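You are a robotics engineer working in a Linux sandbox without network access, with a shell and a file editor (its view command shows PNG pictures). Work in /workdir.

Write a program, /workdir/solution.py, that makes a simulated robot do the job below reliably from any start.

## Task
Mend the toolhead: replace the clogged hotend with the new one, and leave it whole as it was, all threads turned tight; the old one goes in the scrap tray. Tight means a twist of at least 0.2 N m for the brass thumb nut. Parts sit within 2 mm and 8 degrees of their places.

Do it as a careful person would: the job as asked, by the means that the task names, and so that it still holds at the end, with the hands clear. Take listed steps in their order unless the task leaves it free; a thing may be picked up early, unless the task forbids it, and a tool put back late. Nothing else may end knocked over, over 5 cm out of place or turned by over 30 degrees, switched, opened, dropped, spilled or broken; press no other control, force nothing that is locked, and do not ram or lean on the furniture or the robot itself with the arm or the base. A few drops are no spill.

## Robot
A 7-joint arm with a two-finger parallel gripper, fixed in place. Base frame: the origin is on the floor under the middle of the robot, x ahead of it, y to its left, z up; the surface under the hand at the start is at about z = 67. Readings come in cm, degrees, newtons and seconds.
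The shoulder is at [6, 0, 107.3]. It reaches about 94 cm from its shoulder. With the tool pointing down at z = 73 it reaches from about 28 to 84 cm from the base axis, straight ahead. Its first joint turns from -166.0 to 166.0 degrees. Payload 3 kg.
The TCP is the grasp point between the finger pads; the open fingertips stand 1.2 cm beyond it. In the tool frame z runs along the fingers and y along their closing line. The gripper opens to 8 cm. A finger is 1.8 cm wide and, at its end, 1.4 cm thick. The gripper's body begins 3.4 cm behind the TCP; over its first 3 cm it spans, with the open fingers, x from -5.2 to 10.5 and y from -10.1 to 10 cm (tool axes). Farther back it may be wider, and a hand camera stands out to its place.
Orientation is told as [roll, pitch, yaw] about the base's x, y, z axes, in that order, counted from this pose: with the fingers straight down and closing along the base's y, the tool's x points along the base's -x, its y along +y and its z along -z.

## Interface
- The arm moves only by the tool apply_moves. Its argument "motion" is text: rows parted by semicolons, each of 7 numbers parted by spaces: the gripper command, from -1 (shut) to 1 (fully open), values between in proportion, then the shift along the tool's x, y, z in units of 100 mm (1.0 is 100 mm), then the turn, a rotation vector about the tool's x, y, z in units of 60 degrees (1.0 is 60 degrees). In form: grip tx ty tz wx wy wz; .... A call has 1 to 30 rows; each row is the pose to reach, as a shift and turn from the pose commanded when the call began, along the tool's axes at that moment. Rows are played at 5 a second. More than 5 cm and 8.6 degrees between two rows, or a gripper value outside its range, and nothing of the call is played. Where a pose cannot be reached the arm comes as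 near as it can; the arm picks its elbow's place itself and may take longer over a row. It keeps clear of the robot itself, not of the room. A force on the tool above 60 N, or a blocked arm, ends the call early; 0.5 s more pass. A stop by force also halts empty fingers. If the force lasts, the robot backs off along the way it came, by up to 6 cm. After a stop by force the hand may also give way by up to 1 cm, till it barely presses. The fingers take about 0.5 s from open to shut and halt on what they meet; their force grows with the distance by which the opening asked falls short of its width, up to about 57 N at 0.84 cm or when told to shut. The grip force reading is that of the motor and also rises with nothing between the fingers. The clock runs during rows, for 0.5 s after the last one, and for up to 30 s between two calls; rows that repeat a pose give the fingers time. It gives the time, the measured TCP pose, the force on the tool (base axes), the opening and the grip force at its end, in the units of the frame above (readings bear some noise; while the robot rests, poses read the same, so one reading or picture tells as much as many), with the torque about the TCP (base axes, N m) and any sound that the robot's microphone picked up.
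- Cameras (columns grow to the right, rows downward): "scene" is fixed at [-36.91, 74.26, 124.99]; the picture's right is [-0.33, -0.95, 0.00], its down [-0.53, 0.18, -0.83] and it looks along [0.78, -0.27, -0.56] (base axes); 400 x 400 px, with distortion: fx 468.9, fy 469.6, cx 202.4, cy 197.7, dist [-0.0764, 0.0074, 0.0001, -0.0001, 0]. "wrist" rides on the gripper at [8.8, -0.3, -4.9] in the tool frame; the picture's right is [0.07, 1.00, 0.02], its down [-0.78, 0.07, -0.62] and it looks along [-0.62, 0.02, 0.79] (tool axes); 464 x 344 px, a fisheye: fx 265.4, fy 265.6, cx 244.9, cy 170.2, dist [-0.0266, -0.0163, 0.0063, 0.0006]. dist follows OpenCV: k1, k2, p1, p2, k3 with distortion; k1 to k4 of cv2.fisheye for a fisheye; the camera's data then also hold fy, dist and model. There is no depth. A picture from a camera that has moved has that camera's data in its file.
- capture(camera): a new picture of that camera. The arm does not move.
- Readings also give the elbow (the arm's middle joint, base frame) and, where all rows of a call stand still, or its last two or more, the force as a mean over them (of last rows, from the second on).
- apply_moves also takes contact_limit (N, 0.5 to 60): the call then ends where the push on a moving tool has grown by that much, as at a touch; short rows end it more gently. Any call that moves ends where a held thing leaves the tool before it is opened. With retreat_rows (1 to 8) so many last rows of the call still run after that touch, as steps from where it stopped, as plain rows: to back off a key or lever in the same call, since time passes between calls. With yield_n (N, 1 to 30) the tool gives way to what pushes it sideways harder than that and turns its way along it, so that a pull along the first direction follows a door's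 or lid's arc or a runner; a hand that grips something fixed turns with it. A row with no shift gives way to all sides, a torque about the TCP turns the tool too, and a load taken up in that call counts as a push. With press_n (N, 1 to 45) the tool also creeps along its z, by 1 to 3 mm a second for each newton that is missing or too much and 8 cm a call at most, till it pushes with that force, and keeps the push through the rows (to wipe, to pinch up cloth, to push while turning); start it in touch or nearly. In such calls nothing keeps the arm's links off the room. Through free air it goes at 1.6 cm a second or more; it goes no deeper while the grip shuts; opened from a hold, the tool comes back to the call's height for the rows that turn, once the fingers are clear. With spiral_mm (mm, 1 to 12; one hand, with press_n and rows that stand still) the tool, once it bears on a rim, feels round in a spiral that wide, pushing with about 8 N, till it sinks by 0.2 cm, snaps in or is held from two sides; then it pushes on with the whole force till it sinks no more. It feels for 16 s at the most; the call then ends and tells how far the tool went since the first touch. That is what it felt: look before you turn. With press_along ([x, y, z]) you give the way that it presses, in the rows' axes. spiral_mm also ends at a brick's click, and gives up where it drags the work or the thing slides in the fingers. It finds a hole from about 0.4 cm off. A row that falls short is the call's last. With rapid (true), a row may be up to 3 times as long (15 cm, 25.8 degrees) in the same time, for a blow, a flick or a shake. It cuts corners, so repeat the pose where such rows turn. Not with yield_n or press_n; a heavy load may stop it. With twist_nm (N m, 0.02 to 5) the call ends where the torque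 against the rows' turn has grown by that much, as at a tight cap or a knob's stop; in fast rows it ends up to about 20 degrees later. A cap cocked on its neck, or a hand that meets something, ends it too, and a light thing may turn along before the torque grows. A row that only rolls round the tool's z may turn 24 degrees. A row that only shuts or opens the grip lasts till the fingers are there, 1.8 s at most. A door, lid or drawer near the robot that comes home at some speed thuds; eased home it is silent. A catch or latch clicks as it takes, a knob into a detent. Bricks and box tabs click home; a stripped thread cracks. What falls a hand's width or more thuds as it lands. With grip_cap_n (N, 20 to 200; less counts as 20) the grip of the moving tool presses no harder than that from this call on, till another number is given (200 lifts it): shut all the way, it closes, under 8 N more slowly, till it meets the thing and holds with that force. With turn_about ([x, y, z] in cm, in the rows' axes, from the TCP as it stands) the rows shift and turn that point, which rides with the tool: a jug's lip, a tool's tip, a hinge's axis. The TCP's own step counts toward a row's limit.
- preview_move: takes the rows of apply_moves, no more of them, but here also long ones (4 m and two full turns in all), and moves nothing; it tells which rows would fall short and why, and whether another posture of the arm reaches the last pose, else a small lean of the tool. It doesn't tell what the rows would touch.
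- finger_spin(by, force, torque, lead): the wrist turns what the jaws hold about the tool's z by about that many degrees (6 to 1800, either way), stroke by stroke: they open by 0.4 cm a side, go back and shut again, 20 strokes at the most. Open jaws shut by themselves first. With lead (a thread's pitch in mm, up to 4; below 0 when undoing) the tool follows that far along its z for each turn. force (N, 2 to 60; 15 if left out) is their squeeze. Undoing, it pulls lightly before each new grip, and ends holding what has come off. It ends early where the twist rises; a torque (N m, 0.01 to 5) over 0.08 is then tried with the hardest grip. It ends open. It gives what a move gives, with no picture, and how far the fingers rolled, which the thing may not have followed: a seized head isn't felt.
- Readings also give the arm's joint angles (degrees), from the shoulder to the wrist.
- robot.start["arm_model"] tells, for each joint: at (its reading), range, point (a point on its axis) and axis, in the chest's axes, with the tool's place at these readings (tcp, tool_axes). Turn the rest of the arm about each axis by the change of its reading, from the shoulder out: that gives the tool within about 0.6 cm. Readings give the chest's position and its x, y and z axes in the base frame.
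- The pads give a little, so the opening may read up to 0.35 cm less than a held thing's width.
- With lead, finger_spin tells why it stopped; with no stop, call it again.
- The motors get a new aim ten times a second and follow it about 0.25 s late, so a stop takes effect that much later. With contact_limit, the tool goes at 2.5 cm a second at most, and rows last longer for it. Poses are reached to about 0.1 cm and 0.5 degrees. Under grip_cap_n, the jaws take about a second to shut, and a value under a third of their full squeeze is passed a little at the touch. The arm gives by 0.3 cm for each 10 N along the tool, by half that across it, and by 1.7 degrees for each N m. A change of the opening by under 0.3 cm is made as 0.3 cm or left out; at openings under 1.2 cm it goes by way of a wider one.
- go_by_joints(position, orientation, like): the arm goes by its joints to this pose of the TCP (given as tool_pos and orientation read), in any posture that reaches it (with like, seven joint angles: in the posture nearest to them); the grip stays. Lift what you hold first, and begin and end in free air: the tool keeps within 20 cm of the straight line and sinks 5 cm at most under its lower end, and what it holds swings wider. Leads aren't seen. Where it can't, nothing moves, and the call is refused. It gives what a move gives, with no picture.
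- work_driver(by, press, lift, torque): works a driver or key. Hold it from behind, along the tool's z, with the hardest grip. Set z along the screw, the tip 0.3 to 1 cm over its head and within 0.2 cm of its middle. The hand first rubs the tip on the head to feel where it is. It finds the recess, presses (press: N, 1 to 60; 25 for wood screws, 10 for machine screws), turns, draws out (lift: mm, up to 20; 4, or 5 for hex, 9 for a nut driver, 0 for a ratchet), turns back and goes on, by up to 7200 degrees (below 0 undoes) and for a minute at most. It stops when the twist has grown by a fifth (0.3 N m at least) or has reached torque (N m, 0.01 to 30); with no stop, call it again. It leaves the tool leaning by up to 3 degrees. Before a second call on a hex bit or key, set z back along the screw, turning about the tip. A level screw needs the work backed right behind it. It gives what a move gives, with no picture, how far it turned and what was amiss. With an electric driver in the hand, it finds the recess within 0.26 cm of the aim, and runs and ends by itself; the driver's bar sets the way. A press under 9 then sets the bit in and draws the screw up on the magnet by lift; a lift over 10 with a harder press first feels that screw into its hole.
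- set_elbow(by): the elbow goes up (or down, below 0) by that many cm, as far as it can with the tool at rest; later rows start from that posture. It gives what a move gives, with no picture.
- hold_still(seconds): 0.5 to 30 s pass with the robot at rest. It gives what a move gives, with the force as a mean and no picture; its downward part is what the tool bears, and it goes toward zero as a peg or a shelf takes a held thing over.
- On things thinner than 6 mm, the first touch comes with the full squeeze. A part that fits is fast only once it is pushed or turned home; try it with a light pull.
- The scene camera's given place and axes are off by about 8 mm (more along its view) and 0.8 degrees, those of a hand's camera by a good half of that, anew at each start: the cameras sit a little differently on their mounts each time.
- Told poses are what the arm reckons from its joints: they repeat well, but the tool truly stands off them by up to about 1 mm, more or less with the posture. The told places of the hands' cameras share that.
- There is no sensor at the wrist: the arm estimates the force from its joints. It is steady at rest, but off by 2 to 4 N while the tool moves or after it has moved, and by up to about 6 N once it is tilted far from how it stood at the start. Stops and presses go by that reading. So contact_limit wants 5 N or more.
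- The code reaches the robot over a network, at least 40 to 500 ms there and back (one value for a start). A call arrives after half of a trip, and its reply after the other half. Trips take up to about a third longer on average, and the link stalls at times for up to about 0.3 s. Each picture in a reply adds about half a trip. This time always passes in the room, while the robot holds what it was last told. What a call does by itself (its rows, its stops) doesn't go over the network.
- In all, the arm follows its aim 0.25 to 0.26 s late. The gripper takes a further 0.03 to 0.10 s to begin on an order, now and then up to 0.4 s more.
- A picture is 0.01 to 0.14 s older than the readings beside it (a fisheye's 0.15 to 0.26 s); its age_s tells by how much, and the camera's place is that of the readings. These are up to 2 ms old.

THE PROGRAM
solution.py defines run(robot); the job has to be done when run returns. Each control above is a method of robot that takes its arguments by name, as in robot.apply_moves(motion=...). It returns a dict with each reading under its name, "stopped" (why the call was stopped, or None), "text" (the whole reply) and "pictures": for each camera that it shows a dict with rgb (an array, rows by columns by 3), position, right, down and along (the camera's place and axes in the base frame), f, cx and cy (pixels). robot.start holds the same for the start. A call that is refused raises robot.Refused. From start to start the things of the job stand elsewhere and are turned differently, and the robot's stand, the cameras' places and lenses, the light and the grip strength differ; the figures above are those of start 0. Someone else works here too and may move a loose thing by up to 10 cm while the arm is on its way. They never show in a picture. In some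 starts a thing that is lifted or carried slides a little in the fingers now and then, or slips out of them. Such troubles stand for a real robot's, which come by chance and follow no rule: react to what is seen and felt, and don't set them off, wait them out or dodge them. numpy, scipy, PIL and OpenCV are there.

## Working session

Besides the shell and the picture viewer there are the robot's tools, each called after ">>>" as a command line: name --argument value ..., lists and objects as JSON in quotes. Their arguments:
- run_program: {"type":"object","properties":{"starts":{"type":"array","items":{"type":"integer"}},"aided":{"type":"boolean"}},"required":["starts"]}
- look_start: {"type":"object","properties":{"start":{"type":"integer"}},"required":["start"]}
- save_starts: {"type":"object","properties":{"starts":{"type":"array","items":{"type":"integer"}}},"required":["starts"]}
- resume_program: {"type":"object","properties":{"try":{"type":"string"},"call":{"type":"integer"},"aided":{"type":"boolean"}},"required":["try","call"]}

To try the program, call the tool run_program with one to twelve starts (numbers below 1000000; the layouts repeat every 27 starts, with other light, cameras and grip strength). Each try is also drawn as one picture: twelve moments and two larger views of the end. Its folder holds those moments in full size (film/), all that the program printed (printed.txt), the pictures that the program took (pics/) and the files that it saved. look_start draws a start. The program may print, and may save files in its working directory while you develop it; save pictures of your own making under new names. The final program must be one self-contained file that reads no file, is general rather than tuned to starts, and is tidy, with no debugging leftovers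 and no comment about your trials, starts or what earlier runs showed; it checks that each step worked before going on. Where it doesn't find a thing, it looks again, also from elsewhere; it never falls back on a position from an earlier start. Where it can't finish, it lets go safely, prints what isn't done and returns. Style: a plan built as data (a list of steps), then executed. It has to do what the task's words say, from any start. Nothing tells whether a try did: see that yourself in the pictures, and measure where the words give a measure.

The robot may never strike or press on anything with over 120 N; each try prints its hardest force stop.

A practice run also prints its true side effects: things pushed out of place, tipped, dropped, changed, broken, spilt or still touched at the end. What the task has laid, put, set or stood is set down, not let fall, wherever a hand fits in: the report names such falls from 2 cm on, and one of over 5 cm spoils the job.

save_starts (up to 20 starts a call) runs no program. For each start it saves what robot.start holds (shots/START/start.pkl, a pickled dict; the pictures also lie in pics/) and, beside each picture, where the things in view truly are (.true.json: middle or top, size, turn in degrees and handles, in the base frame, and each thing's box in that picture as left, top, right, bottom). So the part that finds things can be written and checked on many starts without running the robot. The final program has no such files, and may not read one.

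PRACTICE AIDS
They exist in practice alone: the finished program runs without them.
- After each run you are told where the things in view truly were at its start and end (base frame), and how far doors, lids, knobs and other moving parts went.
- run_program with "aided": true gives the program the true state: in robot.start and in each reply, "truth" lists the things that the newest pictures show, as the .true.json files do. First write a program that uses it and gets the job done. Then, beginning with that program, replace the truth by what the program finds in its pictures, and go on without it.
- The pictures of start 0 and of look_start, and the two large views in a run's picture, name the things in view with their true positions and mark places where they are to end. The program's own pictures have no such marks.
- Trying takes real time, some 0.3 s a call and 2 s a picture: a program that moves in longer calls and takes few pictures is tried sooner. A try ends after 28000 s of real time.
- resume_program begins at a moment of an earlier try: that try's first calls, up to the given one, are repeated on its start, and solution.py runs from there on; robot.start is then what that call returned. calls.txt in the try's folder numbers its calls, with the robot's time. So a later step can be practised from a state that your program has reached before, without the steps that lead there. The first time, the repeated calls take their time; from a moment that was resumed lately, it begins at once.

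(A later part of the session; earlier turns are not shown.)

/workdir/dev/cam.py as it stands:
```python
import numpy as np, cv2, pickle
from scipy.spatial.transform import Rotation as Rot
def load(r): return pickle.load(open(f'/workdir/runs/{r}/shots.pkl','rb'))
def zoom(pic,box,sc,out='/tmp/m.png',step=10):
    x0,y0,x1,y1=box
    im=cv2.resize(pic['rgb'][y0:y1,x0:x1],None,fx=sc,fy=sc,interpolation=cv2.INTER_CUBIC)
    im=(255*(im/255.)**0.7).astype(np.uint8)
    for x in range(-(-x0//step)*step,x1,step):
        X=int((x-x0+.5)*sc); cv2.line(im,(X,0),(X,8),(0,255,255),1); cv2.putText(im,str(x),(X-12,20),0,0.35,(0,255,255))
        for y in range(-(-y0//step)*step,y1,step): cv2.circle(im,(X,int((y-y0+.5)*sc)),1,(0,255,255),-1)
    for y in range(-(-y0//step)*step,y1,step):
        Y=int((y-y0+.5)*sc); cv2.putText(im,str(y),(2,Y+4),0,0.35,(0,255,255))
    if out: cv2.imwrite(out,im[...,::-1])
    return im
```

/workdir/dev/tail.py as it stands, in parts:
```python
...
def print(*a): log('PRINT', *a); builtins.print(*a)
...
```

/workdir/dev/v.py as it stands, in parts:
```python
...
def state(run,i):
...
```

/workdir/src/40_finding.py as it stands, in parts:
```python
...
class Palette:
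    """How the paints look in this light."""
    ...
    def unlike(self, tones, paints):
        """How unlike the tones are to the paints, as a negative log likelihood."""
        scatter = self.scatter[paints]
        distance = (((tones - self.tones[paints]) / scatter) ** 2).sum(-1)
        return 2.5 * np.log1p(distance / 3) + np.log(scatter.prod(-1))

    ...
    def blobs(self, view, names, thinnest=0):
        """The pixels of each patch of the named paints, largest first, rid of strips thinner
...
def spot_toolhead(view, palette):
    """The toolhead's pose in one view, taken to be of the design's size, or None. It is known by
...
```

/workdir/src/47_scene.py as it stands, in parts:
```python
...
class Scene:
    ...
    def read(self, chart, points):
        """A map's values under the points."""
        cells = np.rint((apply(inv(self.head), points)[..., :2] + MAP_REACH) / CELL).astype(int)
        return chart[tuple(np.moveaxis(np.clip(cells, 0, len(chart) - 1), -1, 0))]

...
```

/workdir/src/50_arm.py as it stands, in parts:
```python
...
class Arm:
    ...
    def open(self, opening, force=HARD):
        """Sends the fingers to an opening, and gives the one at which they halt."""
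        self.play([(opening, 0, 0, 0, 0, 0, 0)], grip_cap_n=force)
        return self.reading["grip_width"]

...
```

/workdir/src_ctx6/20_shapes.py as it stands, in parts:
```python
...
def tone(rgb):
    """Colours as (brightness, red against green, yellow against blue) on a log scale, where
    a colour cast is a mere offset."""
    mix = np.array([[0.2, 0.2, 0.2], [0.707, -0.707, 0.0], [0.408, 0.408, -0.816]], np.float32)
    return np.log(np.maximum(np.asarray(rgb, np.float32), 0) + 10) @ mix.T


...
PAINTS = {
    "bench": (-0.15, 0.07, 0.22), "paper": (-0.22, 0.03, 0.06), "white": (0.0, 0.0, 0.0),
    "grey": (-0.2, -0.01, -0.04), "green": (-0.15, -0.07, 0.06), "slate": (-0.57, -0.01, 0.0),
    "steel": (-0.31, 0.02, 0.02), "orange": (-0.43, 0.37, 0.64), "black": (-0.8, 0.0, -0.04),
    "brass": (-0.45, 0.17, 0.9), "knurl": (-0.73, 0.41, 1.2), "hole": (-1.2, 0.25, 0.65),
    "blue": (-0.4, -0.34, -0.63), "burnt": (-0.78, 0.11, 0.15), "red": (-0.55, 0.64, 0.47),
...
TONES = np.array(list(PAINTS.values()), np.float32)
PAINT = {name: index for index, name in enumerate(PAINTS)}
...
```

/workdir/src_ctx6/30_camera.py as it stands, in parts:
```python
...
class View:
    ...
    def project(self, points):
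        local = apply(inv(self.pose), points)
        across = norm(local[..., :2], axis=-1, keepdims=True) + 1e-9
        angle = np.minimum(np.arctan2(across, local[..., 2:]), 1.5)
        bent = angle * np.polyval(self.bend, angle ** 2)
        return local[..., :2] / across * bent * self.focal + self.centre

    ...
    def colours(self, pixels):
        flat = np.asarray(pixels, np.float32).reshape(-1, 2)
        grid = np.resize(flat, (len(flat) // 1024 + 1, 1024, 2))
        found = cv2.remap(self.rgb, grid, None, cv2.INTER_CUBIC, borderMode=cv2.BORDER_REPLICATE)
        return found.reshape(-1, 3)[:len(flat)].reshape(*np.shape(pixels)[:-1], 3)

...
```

```bash
cd /workdir && cat src/60_handler.py
```

```text
# ---------------------------------------------------------------- handling things

SQUEEZE = 0.9  # how far under a thing's width the fingers are sent to carry it

# Where the toolhead is looked for: degrees round from where the hand starts, and cm from the shoulder.
SCAN = [(swing + offset, reach) for reach, offset in ((57, 0), (64, -12), (46, -6))
        for swing in (0, -24, 24, -48, 48, -72, 72)]
# Places to look from, in the toolhead's frame: x, y, z, yaw and lean of the hand.
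MEASURING_VIEWS = [(0, 0, 17, 0, 0), (1, -1, 11, -50, 0), (0, 0, 12, 0, -15), (2, 0, 10, 0, 0),
                   (0, 0, 12, 0, 20), (0, 1, 11, 70, 0), (-1, 0, 11, 140, 0)]
SURVEY_VIEWS = [(-1, 10, 24, 0, 0), (-5, 8, 24, 0, 20), (-5, -10, 24, 0, 20), (-1, -12, 24, 0, 0)]
SEARCH_VIEWS = [(2, -4, 16, 90, 10), (0, 0, 18, 160, 10), (2, 6, 16, -50, 10), (0, -20, 20, 60, 10)]


class Handler:
    """Finds, takes, carries and sets down the parts."""

    def __init__(self, robot):
        self.arm = Arm(robot)
        self.home = self.arm.pose[:3, 3]
        self.scene = None
        self.held, self.grip, self.width = None, None, 0.0  # grip: its pose in the tool's frame
        self.missed = []  # the tool poses of grips that have failed

    def hull(self, opening):
        """Points on the hand and on what it holds, in the tool's frame."""
        bodies = hand(np.eye(4), opening)[:2] + ([(self.held.shape, self.grip)] if self.held else [])
        return np.vstack([HAND_BULK, *(apply(pose, shape.skin) for shape, pose in bodies)])

    def emptied(self):
        """Whether the fingers seem to have lost what they held."""
        reading = self.arm.reading
        return "left the tool" in str(reading["stopped"]) or reading["grip_width"] < max(self.width - 0.4, 0.25)

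    def check_hold(self):
        """Keeps track of the held part, and notices when it has left the fingers."""
        part = self.held
        if not part:
            return
        part.pose = self.arm.pose @ self.grip
        if self.emptied():
            self.width = self.arm.open(0.0)
            if self.width < 0.25:
                self.held = None
                raise Setback(f"the {part.name} has slipped out of the fingers")

    def travel(self, goal, opening=None):
        """Goes to the goal, or stops above it, rising no more than it takes to clear everything.
        Empty fingers go to the opening once they are clear."""
        pace, opening = (2.0, self.arm.opening) if self.held else (3.5, opening)
        heights = self.scene.heights(but=self.held, margin=0.75)
        hull = np.vstack([self.hull(opening), self.hull(self.arm.reading["grip_width"])])
        path = np.array(self.arm.line(goal, pace))
        needed = path[:, 2, 3] + [self.scene.sink(heights, apply(pose, hull)) + 0.7 for pose in path]
        needed = ndimage.maximum_filter1d(needed, 3)
        arch = np.minimum(np.maximum.accumulate(needed), np.maximum.accumulate(needed[::-1])[::-1])
        path[:, 2, 3] = np.maximum(path[:, 2, 3], arch)
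        arrived = (path[0] - self.arm.aim)[2, 3] < 0.3 or self.arm.follow(path[:1], pace)
        if arrived:
            self.arm.opening = opening
            arrived = self.arm.follow(path, pace)
        self.check_hold()
        if not arrived:
            self.arm.move(shift(z=2) @ self.arm.aim)
            raise Setback("the arm has not got where it was sent")

    def look_from(self, x, y, z, yaw, lean):
        head = self.scene.head
        self.travel(within_reach(head @ upright((x, y, z), yaw, lean), apply(head, (x, y, 0))), 8.0)
        return self.arm.look()

    def look_at(self, part, yaw=0, height=None):
        x, y, _ = apply(inv(self.scene.head), part.pose[:3, 3]) + apply(turn(z=yaw), [1.5, 0, 0])
        return self.look_from(x, y, height or 6 + part.shape.radius, yaw, 0)

    def find(self, part):
        """Looks for the part where it was, then all over the bench; a new place is checked closely
        from three sides. Gives the views that show it."""
        before = part.pose
        try:
            first = [] if before is None else [self.look_at(part)]
            for view in itertools.chain(first, (self.look_from(*place) for place in SURVEY_VIEWS + SEARCH_VIEWS)):
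                if not self.scene.locate(part, [view]):
                    continue
                truth(part)  #dev
                if before is not None and np.allclose(part.pose, before, atol=0.25) and not self.missed:
                    return [view]
                close = [self.look_at(part, yaw) for yaw in (0, 60, 120)]
                if self.scene.locate(part, close):
                    truth(part)  #dev
                    return close
                part.pose = before
            raise Setback(f"the {part.name} is nowhere to be seen")
        except Setback:
            part.pose = None
            raise

    def choose_grip(self, part):
        """The best grip that the hand has a clear way to: the part's pose in it, its width, the opening."""
        heights, options = self.scene.heights(but=part, margin=CELL), []
        hulls = {}
        for drawback, grip, width in part.grips():
            tool = part.pose @ inv(grip)
            if not comfortable(tool):
                continue
            drawback += 0.02 * abs(wrist_angle(tool)) + 100 * (not part.is_square(part.gripped(grip)))
            drawback += 60 * sum(np.allclose(tool, missed, atol=0.3) for missed in self.missed)
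            corners = (0, 0.55 * np.sign(tool[2, 0])) if abs(tool[2, 0]) > 0.3 else (0,)
            for gap, short, corner in itertools.product((1.2, 0.6), (0, 0.2, 0.4, 0.6), corners):
                if width + gap not in hulls:
                    hulls[width + gap] = np.vstack([self.hull(width + gap) - back * UP for back in (0, 1.25, 2.5)])
                sink = self.scene.sink(heights, apply(tool @ shift(corner, 0, -short), hulls[width + gap])) + 0.1
                cost = drawback + 60 * short + 20 * abs(corner) - 20 * gap + 2000 * max(sink, 0)
                options.append((cost, sink, shift(-corner, 0, short) @ grip, width, width + gap))
        cost, sink, *choice = min(options, key=lambda option: option[0], default=(0, 1))
        log("grip", part.name, cost, sink, choice and (choice[0][:3, 2], apply(choice[0], part.size * np.array(part.holds[0][0])), choice[2] - choice[1], yaw_and_tilt(part.pose @ inv(choice[0]))[1]))  #dev
        if sink > 0.5:
            raise NoHold(f"there is no room for the fingers at the {part.name}")
        return choice

    def take(self, part):
        """Picks the part up from wherever it lies now."""
        if self.held is part:
            return
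        before, views = part.pose, self.find(part)
        if self.missed or before is None or not np.allclose(part.pose, before, atol=1.0):
            for other in self.scene.neighbours(part):
                self.find(other)
        grip, width, opening = self.choose_grip(part)
        self.travel(part.pose @ inv(grip) @ shift(z=-3.5), opening)
        if not self.scene.confirm(part, [*views, self.arm.look()]):
            self.missed.append(part.pose @ inv(grip))
            raise Setback(f"the {part.name} is no longer where it was")
        truth(part)  #dev
        grip, width, opening = self.choose_grip(part)
        tool = part.pose @ inv(grip)
        self.travel(tool @ shift(z=-2.5), opening)
        self.arm.feel(tool @ shift(z=-2.0), 0.5)
        self.arm.feel(tool, 0.4)
        short = (inv(self.arm.pose) @ tool)[2, 3]
        if short > 0.35 or abs(self.arm.open(width - SQUEEZE, LIGHT) - width) > 0.45:
            self.missed.append(tool)
            self.back_off(opening)
            raise NoHold(f"the fingers have not got hold of the {part.name}")
        self.missed.clear()
        self.arm.open(width - SQUEEZE)
        self.hold(part)
        lifted = self.arm.feel(shift(z=1.6) @ self.arm.aim, 0.4, 15)
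        self.check_hold()
        if not lifted:
            self.arm.feel(tool)
            self.let_go()
            raise Caught(f"the {part.name} is caught")

    def hold(self, part):
        self.held, self.width = part, self.arm.reading["grip_width"]
        self.grip = part.gripped(inv(self.arm.pose) @ part.pose)

    def check_grip(self, view):
        """Measures how the held part sits in the fingers, where it may have slid; tells whether
        it could be made out."""
        self.check_hold()
        grip = self.scene.in_hand(self.held, view, self.arm.pose, self.held.gripped(self.grip))
        if grip is not None:
            self.grip = grip
            self.check_hold()  #dev
            truth(self.held)  #dev
        return grip is not None

    def back_off(self, opening):
        self.arm.open(opening, LIGHT)
        self.arm.move(self.arm.aim @ shift(z=-3.0), 1.5)

    def let_go(self):
        self.check_hold()
        self.held = None
        self.back_off(self.width + 1.0)

    def set_down(self, place):
        """Lowers the held part onto the place, as upright as the hand allows, and lets go."""
        self.check_grip(self.arm.look())
        part, up = self.held, self.grip[:3, 2]
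        lean = np.clip(np.degrees(np.arctan2(up[0], -up[2])), *LEANS)
        roll = np.clip(-np.degrees(np.arcsin(up[1])), -15, 15)
        heights, hull = self.scene.heights(but=part, margin=2 * CELL), self.hull(self.width + 1.0)

        def landed(tool):
            return shift(*(place - tool @ self.grip)[:2, 3], place[2, 3] - apply(tool, hull)[:, 2].min()) @ tool

        options = []
        for yaw in range(0, 360, 10):
            tool = landed(place @ upright((0, 0, 0), yaw, lean, roll))
            tool = landed(within_reach(tool, (tool @ self.grip)[:3, 3]))
            _, askew, tilt = map(angle_between, (tool @ self.grip)[:3, :3].T, self.scene.head[:3, :3].T)
            sink = self.scene.sink(heights, apply(tool, hull))
            options.append((askew + 8 * tilt + 500 * max(sink, 0) + 2000 * (not comfortable(tool)), tool))
        tool = min(options, key=lambda option: option[0])[1]
        self.travel(shift(z=1.2) @ tool)
        self.arm.feel(shift(z=0.5) @ tool, 0.5)
        self.arm.feel(shift(z=-1.0) @ tool, 0.2)
        self.check_hold()
        high = (self.arm.pose - tool)[2, 3]
        log("set_down", part.name, lean, roll, high)  #dev
        if not -0.8 < high < 0.8:
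            self.arm.move(shift(z=2) @ self.arm.aim)
            return False
        self.let_go()
        return True

    def set_aside(self, part):
        """Puts the part on a free place of the bench."""
        self.take(part)
        place = self.scene.free_place(part)
        if place is None:
            raise Setback("there is no free place on the bench")
        if not self.set_down(place):
            self.scene.bare &= norm(apply(self.scene.head, self.scene.cells) - place[:3, 3], axis=-1) > 3
            raise Setback(f"something is in the way under the {part.name}")

    def take_square(self, part):
        """Gets the part into the grip in which it is fitted, by way of the bench if need be."""
        for _ in range(5):
            self.take(part)
            if self.check_grip(self.arm.look()) and part.is_square(self.grip):
                return
            self.set_aside(part)
        raise Setback(f"the {part.name} cannot be taken squarely")

    def insert(self, part, seat, depth, nudges, took=lambda: True):
        """Lowers the part to a seat, given in the toolhead's frame, that it enters by depth.
        Where it stands on an edge instead, or took() denies, it is tried a little to the side."""
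        self.take_square(part)
        above = shift(z=depth + 0.7) @ self.scene.head @ seat
        self.travel(above @ inv(self.grip))
        for nudge in nudges:
            self.arm.feel(above @ inv(self.grip), 0.5)
            view = self.arm.look()
            if not (self.check_grip(view) and part.is_square(self.grip)):
                break
            goal = self.scene.head_in(view) @ shift(*nudge) @ seat @ inv(self.grip)
            aim = self.arm.approach(goal, [depth + 0.45, depth + 0.2])
            if part.sway:
                self.arm.wiggle(shift(z=depth - 0.55) @ aim, part.sway)
            self.arm.feel(shift(z=-0.35) @ aim, 0.15, 7)
            self.check_hold()
            log("insert", part.name, nudge, (inv(self.scene.head) @ self.arm.pose - inv(self.scene.head) @ goal)[:3, 3])  #dev
            truth(part)  #dev
            if (self.arm.pose - goal)[2, 3] < 0.35 and took():
                return
            self.arm.feel(shift(z=(goal - self.arm.aim)[2, 3] + depth + 0.7) @ self.arm.aim, 0.5, 20)
        self.set_aside(part)
        raise Setback(f"the {part.name} has not gone into its place")
```

```bash
cd /workdir && cat src/70_job.py src/80_plan.py; cat dev/tail.py dev/v.py dev/build.sh dev/x_drop.py
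```

```text
# ---------------------------------------------------------------- the steps of the job

STROKE = np.linspace(0, 239, 11)  # the rows of one stroke of the wrist
PITCH = 0.088                     # of the studs, at the design's size
TIGHT = 0.26                      # N m; well over the 0.2 asked, as the reading is noisy


class Job(Handler):

    def find_toolhead(self):
        """Looks round for the toolhead, and takes its size from two more views at different heights."""
        bearing = min(heading(self.home - SHOULDER), MAST_FREE)
        self.arm.open(8.0)
        for swing, reach in SCAN:
            if bearing + swing > MAST_FREE:
                continue
            self.arm.swing_round(bearing + swing, reach, (self.home - SHOULDER)[2], 5)
            views = [self.arm.look()]
            palette = Palette(views[0])
            poses = [spot_toolhead(views[0], palette)]
            for above in ((0, -3, 27), (0, 3, 17)):
                if poses[-1] is not None:
                    self.arm.move(poses[-1] @ upright(above, 0, 10))
                    views.append(self.arm.look())
                    poses.append(spot_toolhead(views[-1], palette))
            if poses[-1] is None:
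                continue
            far, near = ((pose - view.pose)[:3, 3] for pose, view in zip(poses[1:], views[1:]))
            size = (views[2].pose - views[1].pose)[:3, 3] @ (far - near) / norm(far - near) ** 2
            log("size", size)  #dev
            if 0.8 < size < 1.25:
                self.scene = Scene(shift(*(size - 1) * near) @ poses[-1], size, palette)
                return
        raise Setback("the toolhead is nowhere to be seen")

    def measure_toolhead(self):
        """Fits the toolhead's pose and size, and the camera's seat on the hand, to views from all
        round; a touch on the fan gives the height."""
        views = [self.look_from(*place) for place in MEASURING_VIEWS]
        self.calibrate(views, 0.0, 0.7, (14, 10, 6, 4, 3))
        touch = self.scene.head @ upright((0, 0, self.scene.size * (POST_TOP + FAN_TOP) + TIP), 90)
        self.travel(shift(z=1.5) @ touch, 0.0)
        self.arm.feel(shift(z=-1.2) @ touch, 0.2)
        self.arm.move(shift(z=-0.12) @ self.arm.aim)
        rise = (self.arm.pose - touch)[2, 3]
        self.arm.move(shift(z=4) @ touch)
        if abs(rise) > 1.0:
            raise Setback("the fan is not felt where it is seen")
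        self.calibrate(views, rise, 0.003, (8, 4, 2, 2))
        self.scene.palette.learn(views, self.scene.bodies())

    def calibrate(self, views, rise, doubt, reaches):
        """Renews the scene from the views; the fan's top is higher by rise, give or take doubt."""
        scene, eye, top = self.scene, self.arm.eye, POST_TOP + FAN_TOP
        fan = scene.head @ shift(z=scene.size * top + rise)

        def build(x):
            for view in views:
                view.eye = eye @ shift(*x[5:8]) @ turn(*x[8:11])
            return assembly(fan @ shift(*x[:3]) @ turn(z=x[3]) @ grow(scene.size + x[4]) @ shift(z=-top), x[11:])

        spread = [0.6, 0.6, doubt, 2, 0.03] + [0.5] * 3 + [0.6] * 3 + [0.1] * 2
        x, confirmed = fit(views, build, spread, reaches, scene.bodies()[-1:])
        log("calibrate", rise, x, confirmed)  #dev
        if sorted(confirmed)[2] < 0.5:
            raise Setback("the views of the toolhead do not agree")
        size = scene.size + x[4]
        self.scene = Scene(build(x)[0][1] @ grow(1 / size), size, scene.palette)
        self.arm.eye = views[0].eye
        truth(self.scene.parts["shroud"])  #dev

    def survey(self):
        """Maps the bench, and makes sure that the tray and the new hotend are there."""
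        scene, new = self.scene, self.scene.parts["new hotend"]
        views = [self.look_from(*place) for place in SURVEY_VIEWS]
        scene.map_bench(views)
        more = (self.look_from(*place) for place in SEARCH_VIEWS)
        if not any(scene.measure_tray(view) for view in itertools.chain(views, more)):
            raise Setback("the scrap tray is nowhere to be seen")
        if not any(scene.locate(new, [view]) for view in views[::-1]):
            self.find(new)
        truth(new), truth(scene.parts["scrap tray"])  #dev
        scene.map_bench(views)

    def at_nut(self, nut, wrist):
        """Brings the open fingers round a nut on its stud, with their tips just above the fan."""
        size = self.scene.size
        point = (*nut.seat[:2, 3], size * (POST_TOP + FAN_TOP) + TIP + 0.12)
        tool = self.scene.head @ upright(point, wrist_angle(self.scene.head @ upright(point, 0)) - wrist)
        self.width = size * nut.holds[0][1]
        self.arm.open(self.width + 0.8)
        if norm((self.arm.aim - tool)[:2, 3]) > 0.4:
            self.travel(tool, self.width + 0.8)
        else:
            self.arm.move(shift(z=max((tool - self.arm.aim)[2, 3], 0)) @ self.arm.aim)
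            self.arm.move(shift(z=(self.arm.aim - tool)[2, 3]) @ tool)
        if not self.arm.feel(tool, 0.4):
            self.back_off(self.width + 1.2)
            raise Setback(f"the fingers do not get round the {nut.name}")
        self.arm.correct_aim(0.7)
        self.arm.move(tool)

    def stroke(self, sense, force):
        """Opens the fingers, winds them back a little higher, grips the nut and turns it (sense 1
        does it up). The wrist is given time to come to rest, or the grip would drag the nut back."""
        back = [(0, 0), *((-0.15, angle) for angle in STROKE), (0, STROKE[-1]), (0, STROKE[-1])]
        rows = [(self.width + 0.7, 0, 0, z, 0, 0, -sense * angle) for z, angle in back]
        rows += [(0, 0, 0, 0, 0, 0, -sense * angle) for angle in STROKE[::-1]]
        if not self.arm.play(rows, grip_cap_n=force):
            raise Setback("a stroke of the wrist has been cut short")
        if abs(self.arm.reading["grip_width"] - self.width) > 0.5:
            raise Setback("the nut is not between the fingers")

    def on_thread(self, pull):
        """Whether the gripped nut resists a light pull. If it doesn't, it stays lifted."""
        aim = self.arm.aim
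        self.arm.follow([shift(z=pull) @ aim] * 2, 1.0)
        lag = pull - (self.arm.pose - aim)[2, 3]
        log("lag", lag, self.arm.reading["wrist_force"], nutz())  #dev
        lifted = lag < 0.35 * pull and self.arm.move(shift(z=1.2) @ aim, 0.3, contact_limit=8)
        if lifted or self.emptied():
            return False
        self.arm.move(aim)
        return True

    def unscrew(self, nut):
        """Turns the nut by strokes till it lifts off."""
        self.at_nut(nut, WRIST_MIDDLE - 120)
        for _ in range(24):
            self.stroke(-1, HARD)
            if not self.on_thread(0.45):
                nut.pose = self.scene.head @ shift(*nut.seat[:2, 3], self.scene.size * STUD_TOP + 1.1)
                self.hold(nut)
                return
        raise Setback(f"the {nut.name} has not come off")

    def make_room(self, part, bin_):
        """Pushes the tray, from within, off a part that lies against it."""
        push = None if bin_.pose is None else bin_.push_from(part)
        if push is not None:
            tool = min((bin_.pose @ upright((0, 0, 1 + TIP), heading(push) + yaw) for yaw in (0, 180)),
                       key=lambda pose: abs(wrist_angle(pose) - WRIST_MIDDLE))
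            start, end = (within_reach(pose, apply(pose, TIP * UP))
                          for pose in (tool, shift(*bin_.pose[:3, :3] @ push) @ tool))
            self.travel(shift(z=2.5) @ start, 1.5)
            if self.arm.feel(start):
                self.arm.feel(end, 0.4, 12)

    def take(self, part):
        """Picks the part up, also if it has fallen against the tray or back onto its thread."""
        try:
            super().take(part)
        except NoHold:
            self.make_room(part, self.scene.parts["scrap tray"])
            raise
        except Caught:
            if not isinstance(part, Nut) or norm((part.pose - self.scene.head @ part.seat)[:2, 3]) > 0.6:
                raise
            self.unscrew(part)

    def in_tray(self, part, bin_):
        """Whether the part is seen to lie in the tray."""
        views = self.find(part)
        if not self.scene.locate(bin_, views):
            self.find(bin_)
        return bin_.contains(part)

    def scrap(self, part, bin_):
        """Lays the part in the tray."""
        strayed = not self.held and (part.pose is None or not self.scene.seated(part, part.pose))
        if strayed and self.in_tray(part, bin_):
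            return
        self.take(part)
        if bin_.pose is None or not self.scene.unmoved(bin_, self.look_at(bin_, height=5.6)):
            self.find(bin_)
        if not self.set_down(shift(*bin_.pose[:2, 3], self.scene.bench + 0.4)):
            self.set_aside(part)
            raise Setback("the tray's floor is not where it was expected")
        if not self.in_tray(part, bin_):
            raise Setback(f"the {part.name} is not in the tray")

    def refit(self, part):
        """Puts the hotend or the shroud in its place, and checks how it sits."""
        self.insert(part, part.seat, self.scene.size * part.entry, part.nudges)
        self.let_go()
        views = [self.look_from(1, 2, 9, 70, 0), self.look_from(2, 0, 9, 0, 0)]
        part.pose, sure = self.scene.refine(part, views, part.pose)
        off = inv(self.scene.head_in(views[-1]) @ part.seat) @ part.pose
        log("sits", part.name, sure, off[:3, 3], angle_between(off[:3, 2], UP))  #dev
        truth(part)  #dev
        if sure < 1 or norm(off[:3, 3] * [1, 1, 0.7]) > part.leeway or angle_between(off[:3, 2], UP) > 7:
            raise Setback(f"the {part.name} does not sit right")
        part.pose = self.scene.head @ part.seat

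    def start_nut(self, nut):
        """Sets the nut on its stud and turns it, still in the same grip, till the thread holds."""
        def caught():
            axis, pressed = shift(*nut.pose[:3, 3]), shift(z=-0.12) @ self.arm.aim
            angles = np.linspace(0, wrist_angle(pressed) - WRIST_MIDDLE - 120, 30)
            self.arm.follow([axis @ turn(z=angle) @ inv(axis) @ pressed for angle in angles], 1.0)
            self.arm.move(shift(z=0.08) @ self.arm.aim)
            self.check_hold()
            return self.on_thread(0.4)

        top = shift(*nut.seat[:2, 3], self.scene.size * STUD_TOP - 0.1) @ turn(z=135)
        self.insert(nut, top, 0.1, nut.nudges, caught)
        self.held, nut.pose = None, self.scene.head @ top

    def gap(self, nut):
        """How far the nut on its stud stands above its seat."""
        self.arm.open(self.width + 1.6)
        view, seat = self.arm.look(), self.scene.head @ nut.seat
        found = []
        for start in np.arange(0, 0.9, 0.2):
            def build(x):
                return [(nut.shape, shift(*x[1] * view.pose[:3, 0]) @ seat @ shift(z=start + x[0]))]

            x, (confirmed,) = fit([view], build, [0.2, 0.1], (5, 3, 2), self.scene.bodies(but=nut))
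            found.append((confirmed, start + x[0]))
        confirmed, gap = max(found)
        log("gap", nut.name, gap, confirmed, nutz())  #dev
        if confirmed < 0.25:
            raise Setback(f"the {nut.name} is not seen on its stud")
        nut.pose = self.scene.head @ nut.seat @ shift(z=gap)
        return gap

    def run_down(self, nut):
        """Turns the nut down with so light a grip that the fingers slip once it is seated."""
        advance = self.scene.size * PITCH * STROKE[-1] / 360
        self.at_nut(nut, WRIST_MIDDLE + 120)
        for _ in range(int(max(self.gap(nut), 0) / advance) + 1):
            self.stroke(1, LIGHT)
            log("stroke", self.arm.reading["torque"], nutz())  #dev
        if self.gap(nut) > 0.25:
            raise Setback(f"the {nut.name} has not gone down")

    def twists(self, count, step):
        """Turns on by small steps, and gives the twist felt after each."""
        for _ in range(count):
            self.arm.move(self.arm.aim @ turn(z=step))
            yield self.arm.reading["torque"][2]

    def tighten(self, nut):
        """Runs the nut down, then turns on with the hardest grip till it is felt to be tight.
        The pads ride over the knurls at last, so it is the peak of the twist that counts."""
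        self.run_down(nut)
        self.at_nut(nut, WRIST_MIDDLE)
        idle = np.mean(list(self.twists(8, 3.0)))
        self.arm.open(0.0)
        felt, peak = [0.0, 0.0], 0.0
        for twist in self.twists(24, 3.0):
            felt.append(twist - idle)
            peak = max(peak, np.mean(felt[-3:]))
            if peak > 2 * TIGHT:
                break
        else:
            self.at_nut(nut, WRIST_MIDDLE + 120)
            for _ in range(2):
                self.stroke(1, HARD)
        log("tight", idle, peak, np.array(felt[2:]), nutz())  #dev
        self.back_off(self.width + 0.8)
        log("after", nutz())  #dev
        if peak < TIGHT:
            raise Setback(f"the {nut.name} is not tight yet")
        print(f"The {nut.name} is tightened to about {peak:.2f} N m.")

    def inspect(self):
        """Withdraws the hand, and checks from above that everything is where it belongs."""
        view = self.look_from(-2, 5, 20, 0, 5)
        for name in ("shroud", "right nut", "left nut"):
            if not self.scene.confirm(self.scene.parts[name], [view]):
                raise Setback(f"the {name} is not seen in its place")

    def give_up(self):
        """Sets down what is held, and takes the hand clear."""
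        try:
            if self.held:
                self.set_aside(self.held)
        except (Setback, self.arm.robot.Refused):
            self.arm.feel(shift(z=-12) @ self.arm.aim, 0.5)
        self.arm.open(min(self.arm.reading["grip_width"] + 1.0, 8.0))
        if self.scene:
            self.arm.move(shift(z=self.scene.bench + 20 - self.arm.aim[2, 3]) @ self.arm.aim)


# ---------------------------------------------------------------- the plan

PLAN = [
    ("find the toolhead", Job.find_toolhead),
    ("measure the toolhead", Job.measure_toolhead),
    ("look over the bench", Job.survey),
    ("unscrew the right nut", Job.unscrew, "right nut"),
    ("set the right nut aside", Job.set_aside, "right nut"),
    ("unscrew the left nut", Job.unscrew, "left nut"),
    ("set the left nut aside", Job.set_aside, "left nut"),
    ("take off the shroud", Job.set_aside, "shroud"),
    ("put the clogged hotend in the scrap tray", Job.scrap, "clogged hotend", "scrap tray"),
    ("fit the new hotend", Job.refit, "new hotend"),
    ("put the shroud back", Job.refit, "shroud"),
    ("start the right nut", Job.start_nut, "right nut"),
    ("tighten the right nut", Job.tighten, "right nut"),
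    ("start the left nut", Job.start_nut, "left nut"),
    ("tighten the left nut", Job.tighten, "left nut"),
    ("check the finished toolhead", Job.inspect),
]
ATTEMPTS = 10


def carry_out(job, what, step, *names):
    """Does one step of the plan, and again after a setback; tells whether it has worked."""
    for _ in range(ATTEMPTS):
        try:
            log("=====", what)  #dev
            step(job, *(job.scene.parts[name] for name in names))
            return True
        except (Setback, job.arm.robot.Refused) as setback:
            print(f"{what}: {setback}")
    return False


def run(robot):
    job = Job(robot)
    DEV["job"] = job  #dev
    for done, step in enumerate(PLAN):
        if not carry_out(job, *step):
            job.give_up()
            print("Not done: " + "; ".join(what for what, *_ in PLAN[done:]))
            return
    print("The toolhead is mended.")


# ======================= development only =======================
import pickle, time as _time, traceback, builtins
np.set_printoptions(linewidth=250, precision=2, suppress=True)
DEV = dict(t=0, truth={}, shots=[], job=None, n=0)
_LOG = open('log.txt', 'w')
def log(*a):
    f = lambda x: f'{x:.2f}' if isinstance(x, (float, np.floating)) else str(x).replace('\n', '')
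    _LOG.write(f"{DEV['t']:6.1f} " + ' '.join(f(x) for x in a) + '\n'); _LOG.flush()
def print(*a): log('PRINT', *a); builtins.print(*a)
def keep(pic, arm):
    p = dict(pic); j = DEV['job']; sc = j.scene
    p.update(tag=str(DEV['t']), truth=DEV['all'], p=arm.pose[:3, 3], R=arm.pose[:3, :3], w=arm.reading['grip_width'], eye=arm.eye)
    if sc: p.update(head=sc.head, size=sc.size, tones=sc.palette.tones.copy(), poses={k: v.pose for k, v in sc.parts.items()}, held=j.held and j.held.name, grip=j.grip,
                    tray=sc.parts['scrap tray'].solids if 'scrap tray' in sc.parts else None)
    DEV['shots'].append(p); log('shot', len(DEV['shots']) - 1)
_N = {'shroud': ('fan shroud', .75), 'right nut': ('brass thumb nut', .915), 'left nut': ('brass thumb nut', .915), 'new hotend': ('new hotend', 0), 'clogged hotend': ('clogged hotend', 0), 'scrap tray': ('scrap tray', 1.3)}
def truth(part):
    name, z = _N[part.name]; sc = DEV['job'].scene; c = apply(part.pose, [0, 0, z * part.size]); H = inv(sc.head)
    ts = [t for t in DEV['all'] or [] if t['name'] == name and 'centre' in t]
    tilt = angle_between(part.pose[:3, 2], UP)
    if not ts: return log('  est', part.name, apply(H, c), 'yaw', heading((H @ part.pose)[:, 0]), 'tilt', tilt)
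    t = min(ts, key=lambda t: norm(c - t['centre']))
    log('  est', part.name, apply(H, c), 'true', apply(H, t['centre']), 'err', H[:3, :3] @ (c - t['centre']), 'dyaw', wrap(heading(part.pose[:, 0]) - t['yaw'] - 90), 'tilt', tilt, t['foot_top_z'])
def nutz(): return [(t['foot_top_z'][0], t['yaw']) for t in DEV['all'] or [] if t['name'] == 'brass thumb nut']
class Spy:
    def __init__(s, r): s.r = r; s.start = r.start; s.Refused = r.Refused; DEV['all'] = r.start.get('truth')
    def __getattr__(s, name):
        def call(**kw):
            try: l = getattr(s.r, name)(**kw)
            except s.Refused as e: log('REFUSED', name, e, kw); raise
            DEV['all'] = l.get('truth'); DEV['n'] += 1
            if 'tool_pos' in l:
                DEV['t'] = l['time_s']; j = DEV['job']
                t = [x for x in l['text'].split('\n') if not x.startswith(('chest', 'elbow', 'joint', 'time_s', 'tool_pos', 'orientation', 'wrist_force', 'torque', 'grip_width', 'grasp_force', 'mean'))]
                T = (inv(j.scene.head) if j.scene else np.eye(4)) @ tool_pose(l); y, tl = yaw_and_tilt(T)
                log('    .', DEV['n'], name[:5], T[:3, 3], f'{wrap(y):.1f}', tl[:2].round(1), 'F', l['wrist_force'], 'T', l['torque'][2], 'w', l['grip_width'], l['grasp_force'], np.round(l['joint angles']).astype(int), l['stopped'] or '', ' / '.join(t)[:200])
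            return l
        return call
_run = run
def run(robot):
    c0 = _time.process_time()
    try: _run(Spy(robot))
    except Exception: log(traceback.format_exc().replace('\n', ' | ')); raise
    finally:
        log('cpu', _time.process_time() - c0); pickle.dump(DEV['shots'], open('shots.pkl', 'wb')); sc = DEV['job'].scene
        if sc: np.savez_compressed('map.npz', bare=sc.bare, clutter=sc.clutter, heights=sc.heights())
import sys,glob,time; sys.path.insert(0,'/workdir/dev')
from cam import *; from mont import mont
for _f in sorted(glob.glob('/workdir/src/*.py')): exec(compile(open(_f).read(),_f,'exec'))
np.set_printoptions(linewidth=250,precision=2,suppress=True)
def tp(p):
    T=np.eye(4); T[:3,:3]=p['R']; T[:3,3]=p['p']; return T
def mk(p,eye=None):
    v=View(p,hand(tp(p),p['w']),p.get('eye',np.eye(4)) if eye is None else eye); v.tool=tp(p); v.pic=p; return v
def draw(v,bodies,others=(),sc=3,reach=2,crop=True,handm=False):
    im=cv2.resize(np.clip(v.rgb,0,255).astype(np.uint8),None,fx=sc,fy=sc,interpolation=cv2.INTER_CUBIC); P=[]
    if handm:
        g=np.stack(np.meshgrid(np.arange(0,464,4),np.arange(0,344,4)),-1).reshape(-1,2)
        for q in g[(v.paints([],g)[1]==1)|~v.covers(g)]: cv2.circle(im,tuple(int((a+.5)*sc) for a in q),1,(255,0,255),-1)
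    for b in bodies:
        pts,n,seen,cl=v.edges(b,[*bodies,*others],reach,3.0); px=v.project(apply(b[1],pts)); P.append(px)
        for a,s,c in zip(px,seen,cl):
            A=tuple(int((q+.5)*sc) for q in a); B=tuple(int((q+.5)*sc) for q in s)
            if c>0.4: cv2.line(im,A,B,(255,255,0),1)
            cv2.circle(im,A,1,(0,255,0) if c>0.4 and norm(a-s)<1 else (255,0,0) if c>0.4 else (0,120,255),-1)
    if crop and P and len(np.vstack(P)):
        P=np.vstack(P); lo=np.maximum(P.min(0)-12,0)*sc; hi=(P.max(0)+12)*sc; im=im[int(lo[1]):int(hi[1]),int(lo[0]):int(hi[0])]
    return im
def things(tr,name): return [t for t in (tr or []) if t['name']==name and 'centre' in t]
def eyeof(e): return shift(*e[:3])@turn(*e[3:6])
import pickle
def log(*a): 
    if VERB: print(*a)
VERB=False
def truth(*a): pass
_C={}
def shots(run):
    if run not in _C: _C[run]=pickle.load(open(f'/workdir/runs/{run}/shots.pkl','rb'))
    return _C[run]
def state(run,i):
    p=shots(run)[i]; v=mk(p); pal=Palette(v)
    if 'head' not in p: return v,None
    pal.tones[:len(p['tones'])]=p['tones']; sc=Scene(p['head'],p['size'],pal)
    if p['tray']:
        t=Tray('scrap tray',(10,10,2.6)); t.solids=p['tray']; t.shape=Shape(t.solids); sc.parts['scrap tray']=t
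    for k,q in p['poses'].items(): sc.parts[k].pose=q
    try: m=np.load(f'/workdir/runs/{run}/map.npz'); sc.bare,sc.clutter=m['bare'],m['clutter']
    except Exception: pass
    return v,sc
#!/bin/bash
# build.sh [final] | build.sh dev [extra.py]
cd /workdir
if [ "$1" = final ]; then cat src/*.py | grep -v '#dev$' > solution.py; else cat src/*.py dev/tail.py $2 > solution.py; fi
python -m py_compile solution.py && wc -l solution.py

# dev: lets things go on the way, to practise the recovery
_rng = np.random.default_rng(); _D = dict(n=0, on=False)
_travel, _play = Handler.travel, Arm.play
def travel(self, goal, opening=None):
    far = norm((goal - self.arm.aim)[:2, 3]) > 4
    _D['on'] = bool(self.held) and far and _D['n'] < 6 and _rng.random() < (0.55 if 'nut' in self.held.name else 0.3)
    try: return _travel(self, goal, opening)
    finally: _D['on'] = False
def play(self, rows, **o):
    if _D['on'] and len(rows) > 3:
        _D['on'] = False; _D['n'] += 1; k = _rng.integers(0, len(rows) - 1); w = rows[0][0]
        rows = np.array(rows[:k + 4], float); rows[k:, 0] += 2.2; log('PRINT DROP', DEV['job'].held.name, k)
        _play(self, rows, **o); _play(self, [(w, 0, 0, 0, 0, 0, 0)]); return False
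    return _play(self, rows, **o)
Handler.travel, Arm.play = travel, play
```

```bash
cd /workdir && ls runs/037_start203 && grep -v '    \. ' runs/037_start203/log.txt | head -60; cat dev/mont.py
```

```text
calls.txt
film
film.png
log.txt
pics
printed.txt
shots.pkl
solution.py
   0.0 ===== find the toolhead
   4.5 aim off [ 0.   -0.01  0.03] [ 0.1  -0.03 -0.2 ]
   4.5 shot 0
   7.6 aim off [-0.02  0.05  0.  ] [-0.07 -0.08  0.21]
   7.6 shot 1
  11.5 aim off [ 0.06  0.04 -0.04] [-0.12  0.19  0.08]
  11.5 shot 2
  15.9 aim off [-0.01  0.02  0.01] [0.09 0.04 0.09]
  15.9 shot 3
  20.1 aim off [-0.07  0.02  0.02] [-0.1  -0.01 -0.04]
  20.1 shot 4
  23.4 aim off [ 0.05  0.17 -0.01] [-0.  0.  0.]
  23.4 shot 5
  27.5 aim off [ 0.05 -0.01 -0.02] [ 0.05  0.09 -0.11]
  27.5 shot 6
  31.1 aim off [-0.02  0.02  0.  ] [-0. -0. -0.]
  31.1 shot 7
  35.6 aim off [ 0.1  -0.1  -0.01] [ 0.23 -0.28 -0.25]
  35.6 shot 8
  39.8 aim off [0. 0. 0.] [ 0. -0. -0.]
  39.8 shot 9
  44.9 aim off [ 0.    0.   -0.01] [ 0. -0. -0.]
  44.9 shot 10
  48.0 aim off [ 0.05  0.05 -0.01] [-0.08  0.12  0.11]
  48.0 shot 11
  52.6 aim off [ 0.05 -0.01  0.  ] [ 0.04  0.09 -0.11]
  52.6 shot 12
  55.5 aim off [-0.08  0.01  0.02] [ 0.14 -0.01 -0.11]
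  55.5 shot 13
  59.2 aim off [-0.01  0.01 -0.01] [-0.  -0.  -0.1]
  59.2 shot 14
  63.5 aim off [0.02 0.07 0.02] [-0.09 -0.03  0.11]
  63.5 shot 15
  66.7 aim off [0.   0.01 0.  ] [-0.   0.   0.1]
  66.7 shot 16
  66.7 PRINT find the toolhead: the toolhead is nowhere to be seen
  66.7 ===== find the toolhead
  72.7 aim off [-0.01  0.    0.  ] [-0.  0. -0.]
  72.7 shot 17
  75.6 aim off [-0.06  0.15 -0.06] [-0.08  0.07 -0.  ]
  75.6 shot 18
  79.6 aim off [ 0.05  0.03 -0.01] [-0.01  0.1  -0.11]
  79.6 shot 19
  84.8 aim off [ 0.   -0.01  0.  ] [0. 0. 0.]
  84.8 shot 20
  88.8 aim off [ 0.04  0.07 -0.02] [ 0.12 -0.19 -0.32]
  88.8 shot 21
  92.2 aim off [0.   0.03 0.  ] [-0.1  -0.    0.01]
  92.2 shot 22
  96.9 aim off [0. 0. 0.] [-0.  0. -0.]
  96.9 shot 23
 100.5 aim off [ 0.01 -0.01 -0.01] [ 0. -0.  0.]
 100.5 shot 24
 104.8 aim off [ 0.1  -0.08  0.02] [-0.1  -0.01 -0.06]
 104.8 shot 25
 109.1 aim off [0. 0. 0.] [-0. -0. -0.]
 109.1 shot 26
 114.2 aim off [-0.01  0.01  0.  ] [-0.  0. -0.]
 114.2 shot 27
 117.1 aim off [-0.05  0.09  0.02] [-0.2   0.04  0.22]
import sys,pickle,numpy as np,cv2
from PIL import Image
def mont(ims,cols,out,scale=1.0):
    ims=[cv2.resize(i,None,fx=scale,fy=scale,interpolation=cv2.INTER_CUBIC if scale>1 else cv2.INTER_AREA) for i in ims]
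    h=max(i.shape[0] for i in ims); w=max(i.shape[1] for i in ims)
    rows=-(-len(ims)//cols); M=np.zeros((rows*h,cols*w,3),np.uint8)
    for k,i in enumerate(ims):
        if i.ndim==2: i=np.dstack([i]*3)
        M[(k//cols)*h:(k//cols)*h+i.shape[0],(k%cols)*w:(k%cols)*w+i.shape[1]]=i
    Image.fromarray(M).save(out)
if __name__=='__main__':
    S=pickle.load(open(sys.argv[1]+'/shots.pkl','rb'))
    idx=eval(sys.argv[2]); sc=float(sys.argv[3]); cols=int(sys.argv[4])
    crop=eval(sys.argv[5]) if len(sys.argv)>5 else (0,0,999,999)
    mont([S[i]['rgb'][crop[1]:crop[3],crop[0]:crop[2]] for i in idx],cols,'/tmp/m.png',sc)
    print([(i,S[i]['tag']) for i in idx])
```

```bash
cd /workdir && python dev/mont.py runs/037_start203 "0 1 2 3 4 5" 1 3; ls -la /tmp/m.png
```

```text
-rw-r--r-- 1 agent agent 1200500 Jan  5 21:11 /tmp/m.pngTraceback (most recent call last):
  File "/workdir/dev/mont.py", line 13, in <module>
    idx=eval(sys.argv[2]); sc=float(sys.argv[3]); cols=int(sys.argv[4])
  File "<string>", line 1
    0 1 2 3 4 5
      ^
SyntaxError: invalid syntax
```

```bash
cd /workdir && python dev/mont.py runs/037_start203 "range(9)" 1 3; grep -c size runs/037_start203/log.txt
```

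```text
[(0, '4.5'), (1, '7.6'), (2, '11.5'), (3, '15.9'), (4, '20.1'), (5, '23.4'), (6, '27.5'), (7, '31.1'), (8, '35.6')]
0
```

View /tmp/m.png

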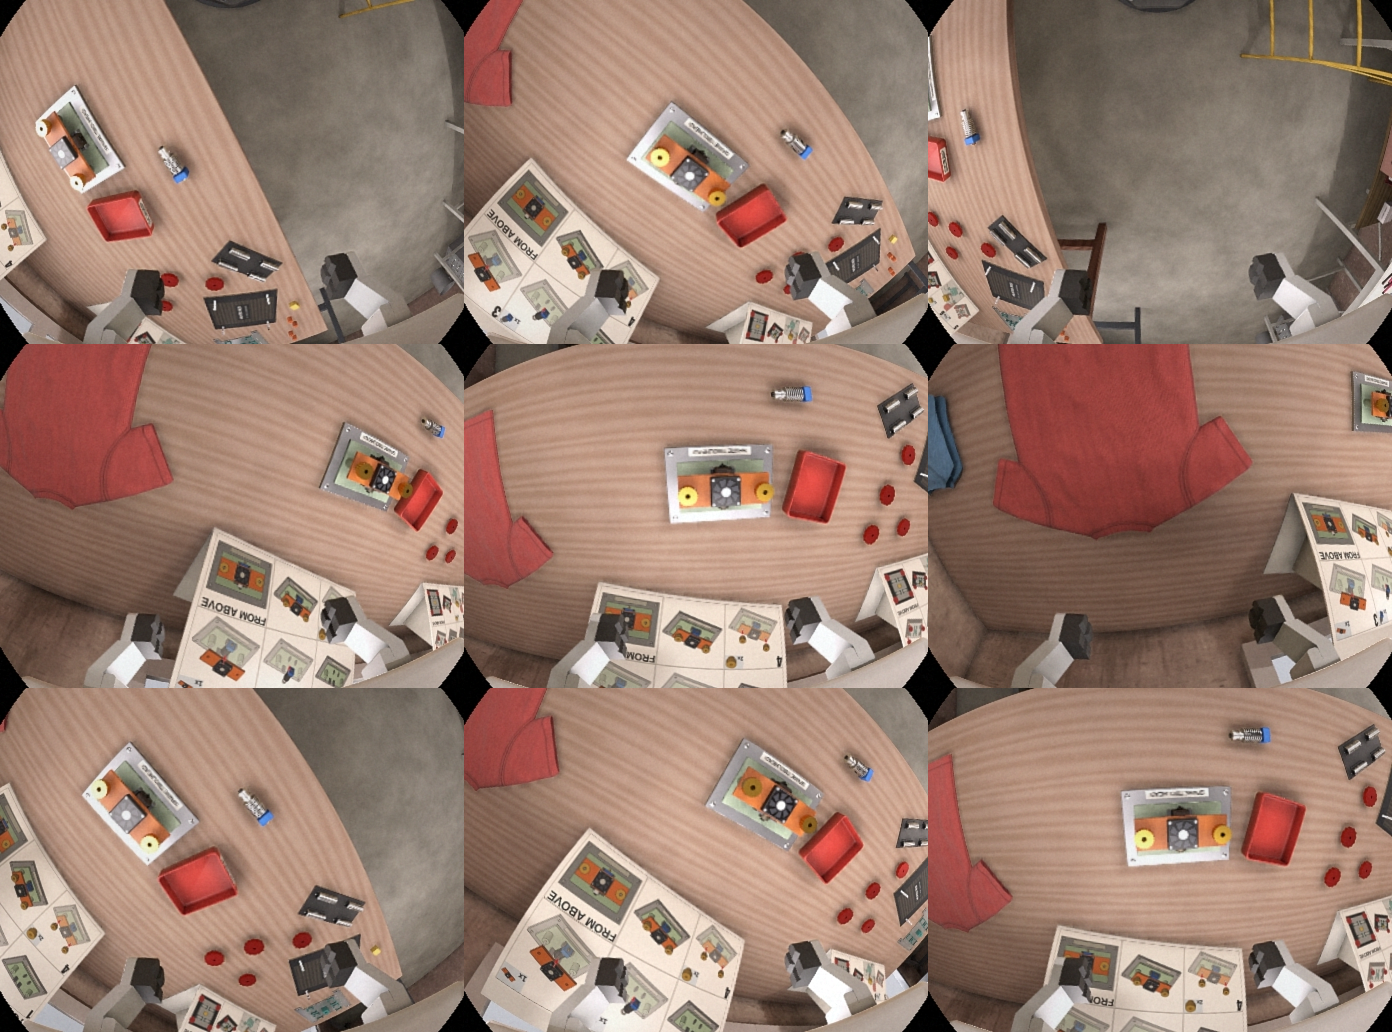

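```bash
cd /workdir && cat > /tmp/a.py <<'E'
exec(open('dev/v.py').read())
ims=[]
for i in (0,1,4,6,8):
    v,_=state('037_start203',i); pal=Palette(v)
    tr=[t for t in v.pic['truth'] if t['name']=='brass thumb nut']
    for t in tr:
        c=np.array(t['centre']); c[2]=t['foot_top_z'][1]
        pts=c+np.array([[.7*np.cos(a),.7*np.sin(a),0] for a in np.linspace(0,6,12)])
        rgb=v.colours(v.project(pts)); tn=tone(rgb)
        print(i,np.median(rgb,0),np.median(tn,0)-pal.tones[PAINT['white']],[list(PAINTS)[k] for k in set(np.argmin([pal.unlike(tn,p) for p in range(len(TONES))],0))])
    print(i,'white',pal.tones[PAINT['white']],'brass blobs',[(len(b),b.mean(0).round()) for b in pal.blobs(v,['brass'])[:5]],'orange',[(len(b),b.mean(0).round()) for b in pal.blobs(v,['orange'])[:5]], spot_toolhead(v,pal) is not None)
E
python /tmp/a.py
```

```text
0 [209.27 187.48 168.04] [0.02 0.04 0.09] ['bench', 'paper', 'white']
0 [199.96 184.47 166.84] [0.01 0.04 0.07] ['bench', 'paper', 'white']
0 white [3.15 0.02 0.03] brass blobs [(23, array([370.,   7.]))] orange [(245, array([137., 219.])), (189, array([ 55., 123.])), (189, array([ 86., 172.])), (107, array([ 75., 147.])), (58, array([292., 321.]))] False
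1 [219.24 168.98  72.52] [-0.2   0.16  0.71] ['brass']
1 [248.06 235.36 165.26] [0.03 0.01 0.29] ['bench', 'brass']
1 white [3.22 0.02 0.02] brass blobs [(180, array([253., 198.])), (43, array([ 83., 221.])), (42, array([ 56., 194.])), (23, array([101., 251.])), (22, array([117., 275.]))] orange [(1182, array([227., 167.])), (235, array([ 59., 197.])), (225, array([ 79., 218.])), (162, array([ 12., 260.])), (129, array([ 27., 284.]))] False
4 [225.09 173.41  71.69] [-0.23  0.16  0.76] ['brass']
4 [252.34 243.29 146.72] [-0.01  0.01  0.4 ] ['bench', 'brass']
4 white [3.24 0.02 0.02] brass blobs [(231, array([301., 148.])), (68, array([267., 318.])), (46, array([182., 278.])), (27, array([242., 305.])), (26, array([214., 294.]))] orange [(1354, array([260., 141.])), (232, array([177., 278.])), (177, array([ 16., 127.])), (146, array([ 21., 200.])), (116, array([218., 290.]))] False
6 [235.34 233.92 199.22] [ 0.12 -0.02  0.1 ] ['bench', 'paper', 'white', 'green', 'hole']
6 [231.8  234.95 209.83] [ 0.14 -0.04  0.05] ['bench', 'paper', 'white', 'green', 'knurl']
6 white [3.14 0.03 0.04] brass blobs [(59, array([ 32., 245.])), (42, array([  6., 156.]))] orange [(1037, array([135., 119.])), (155, array([  5., 152.])), (93, array([ 19., 190.])), (85, array([ 26., 212.])), (21, array([221., 175.]))] False
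8 [222.74 173.45  68.67] [-0.2   0.15  0.74] ['brass']
8 [239.15 238.15 149.14] [ 0.01 -0.    0.35] ['bench', 'brass']
8 white [3.21 0.02 0.02] brass blobs [(241, array([294., 146.])), (70, array([262., 318.])), (49, array([176., 278.])), (31, array([237., 305.])), (27, array([209., 293.]))] orange [(744, array([230., 140.])), (633, array([280., 140.])), (317, array([ 19., 202.])), (223, array([171., 277.])), (122, array([  9., 118.]))] False
```

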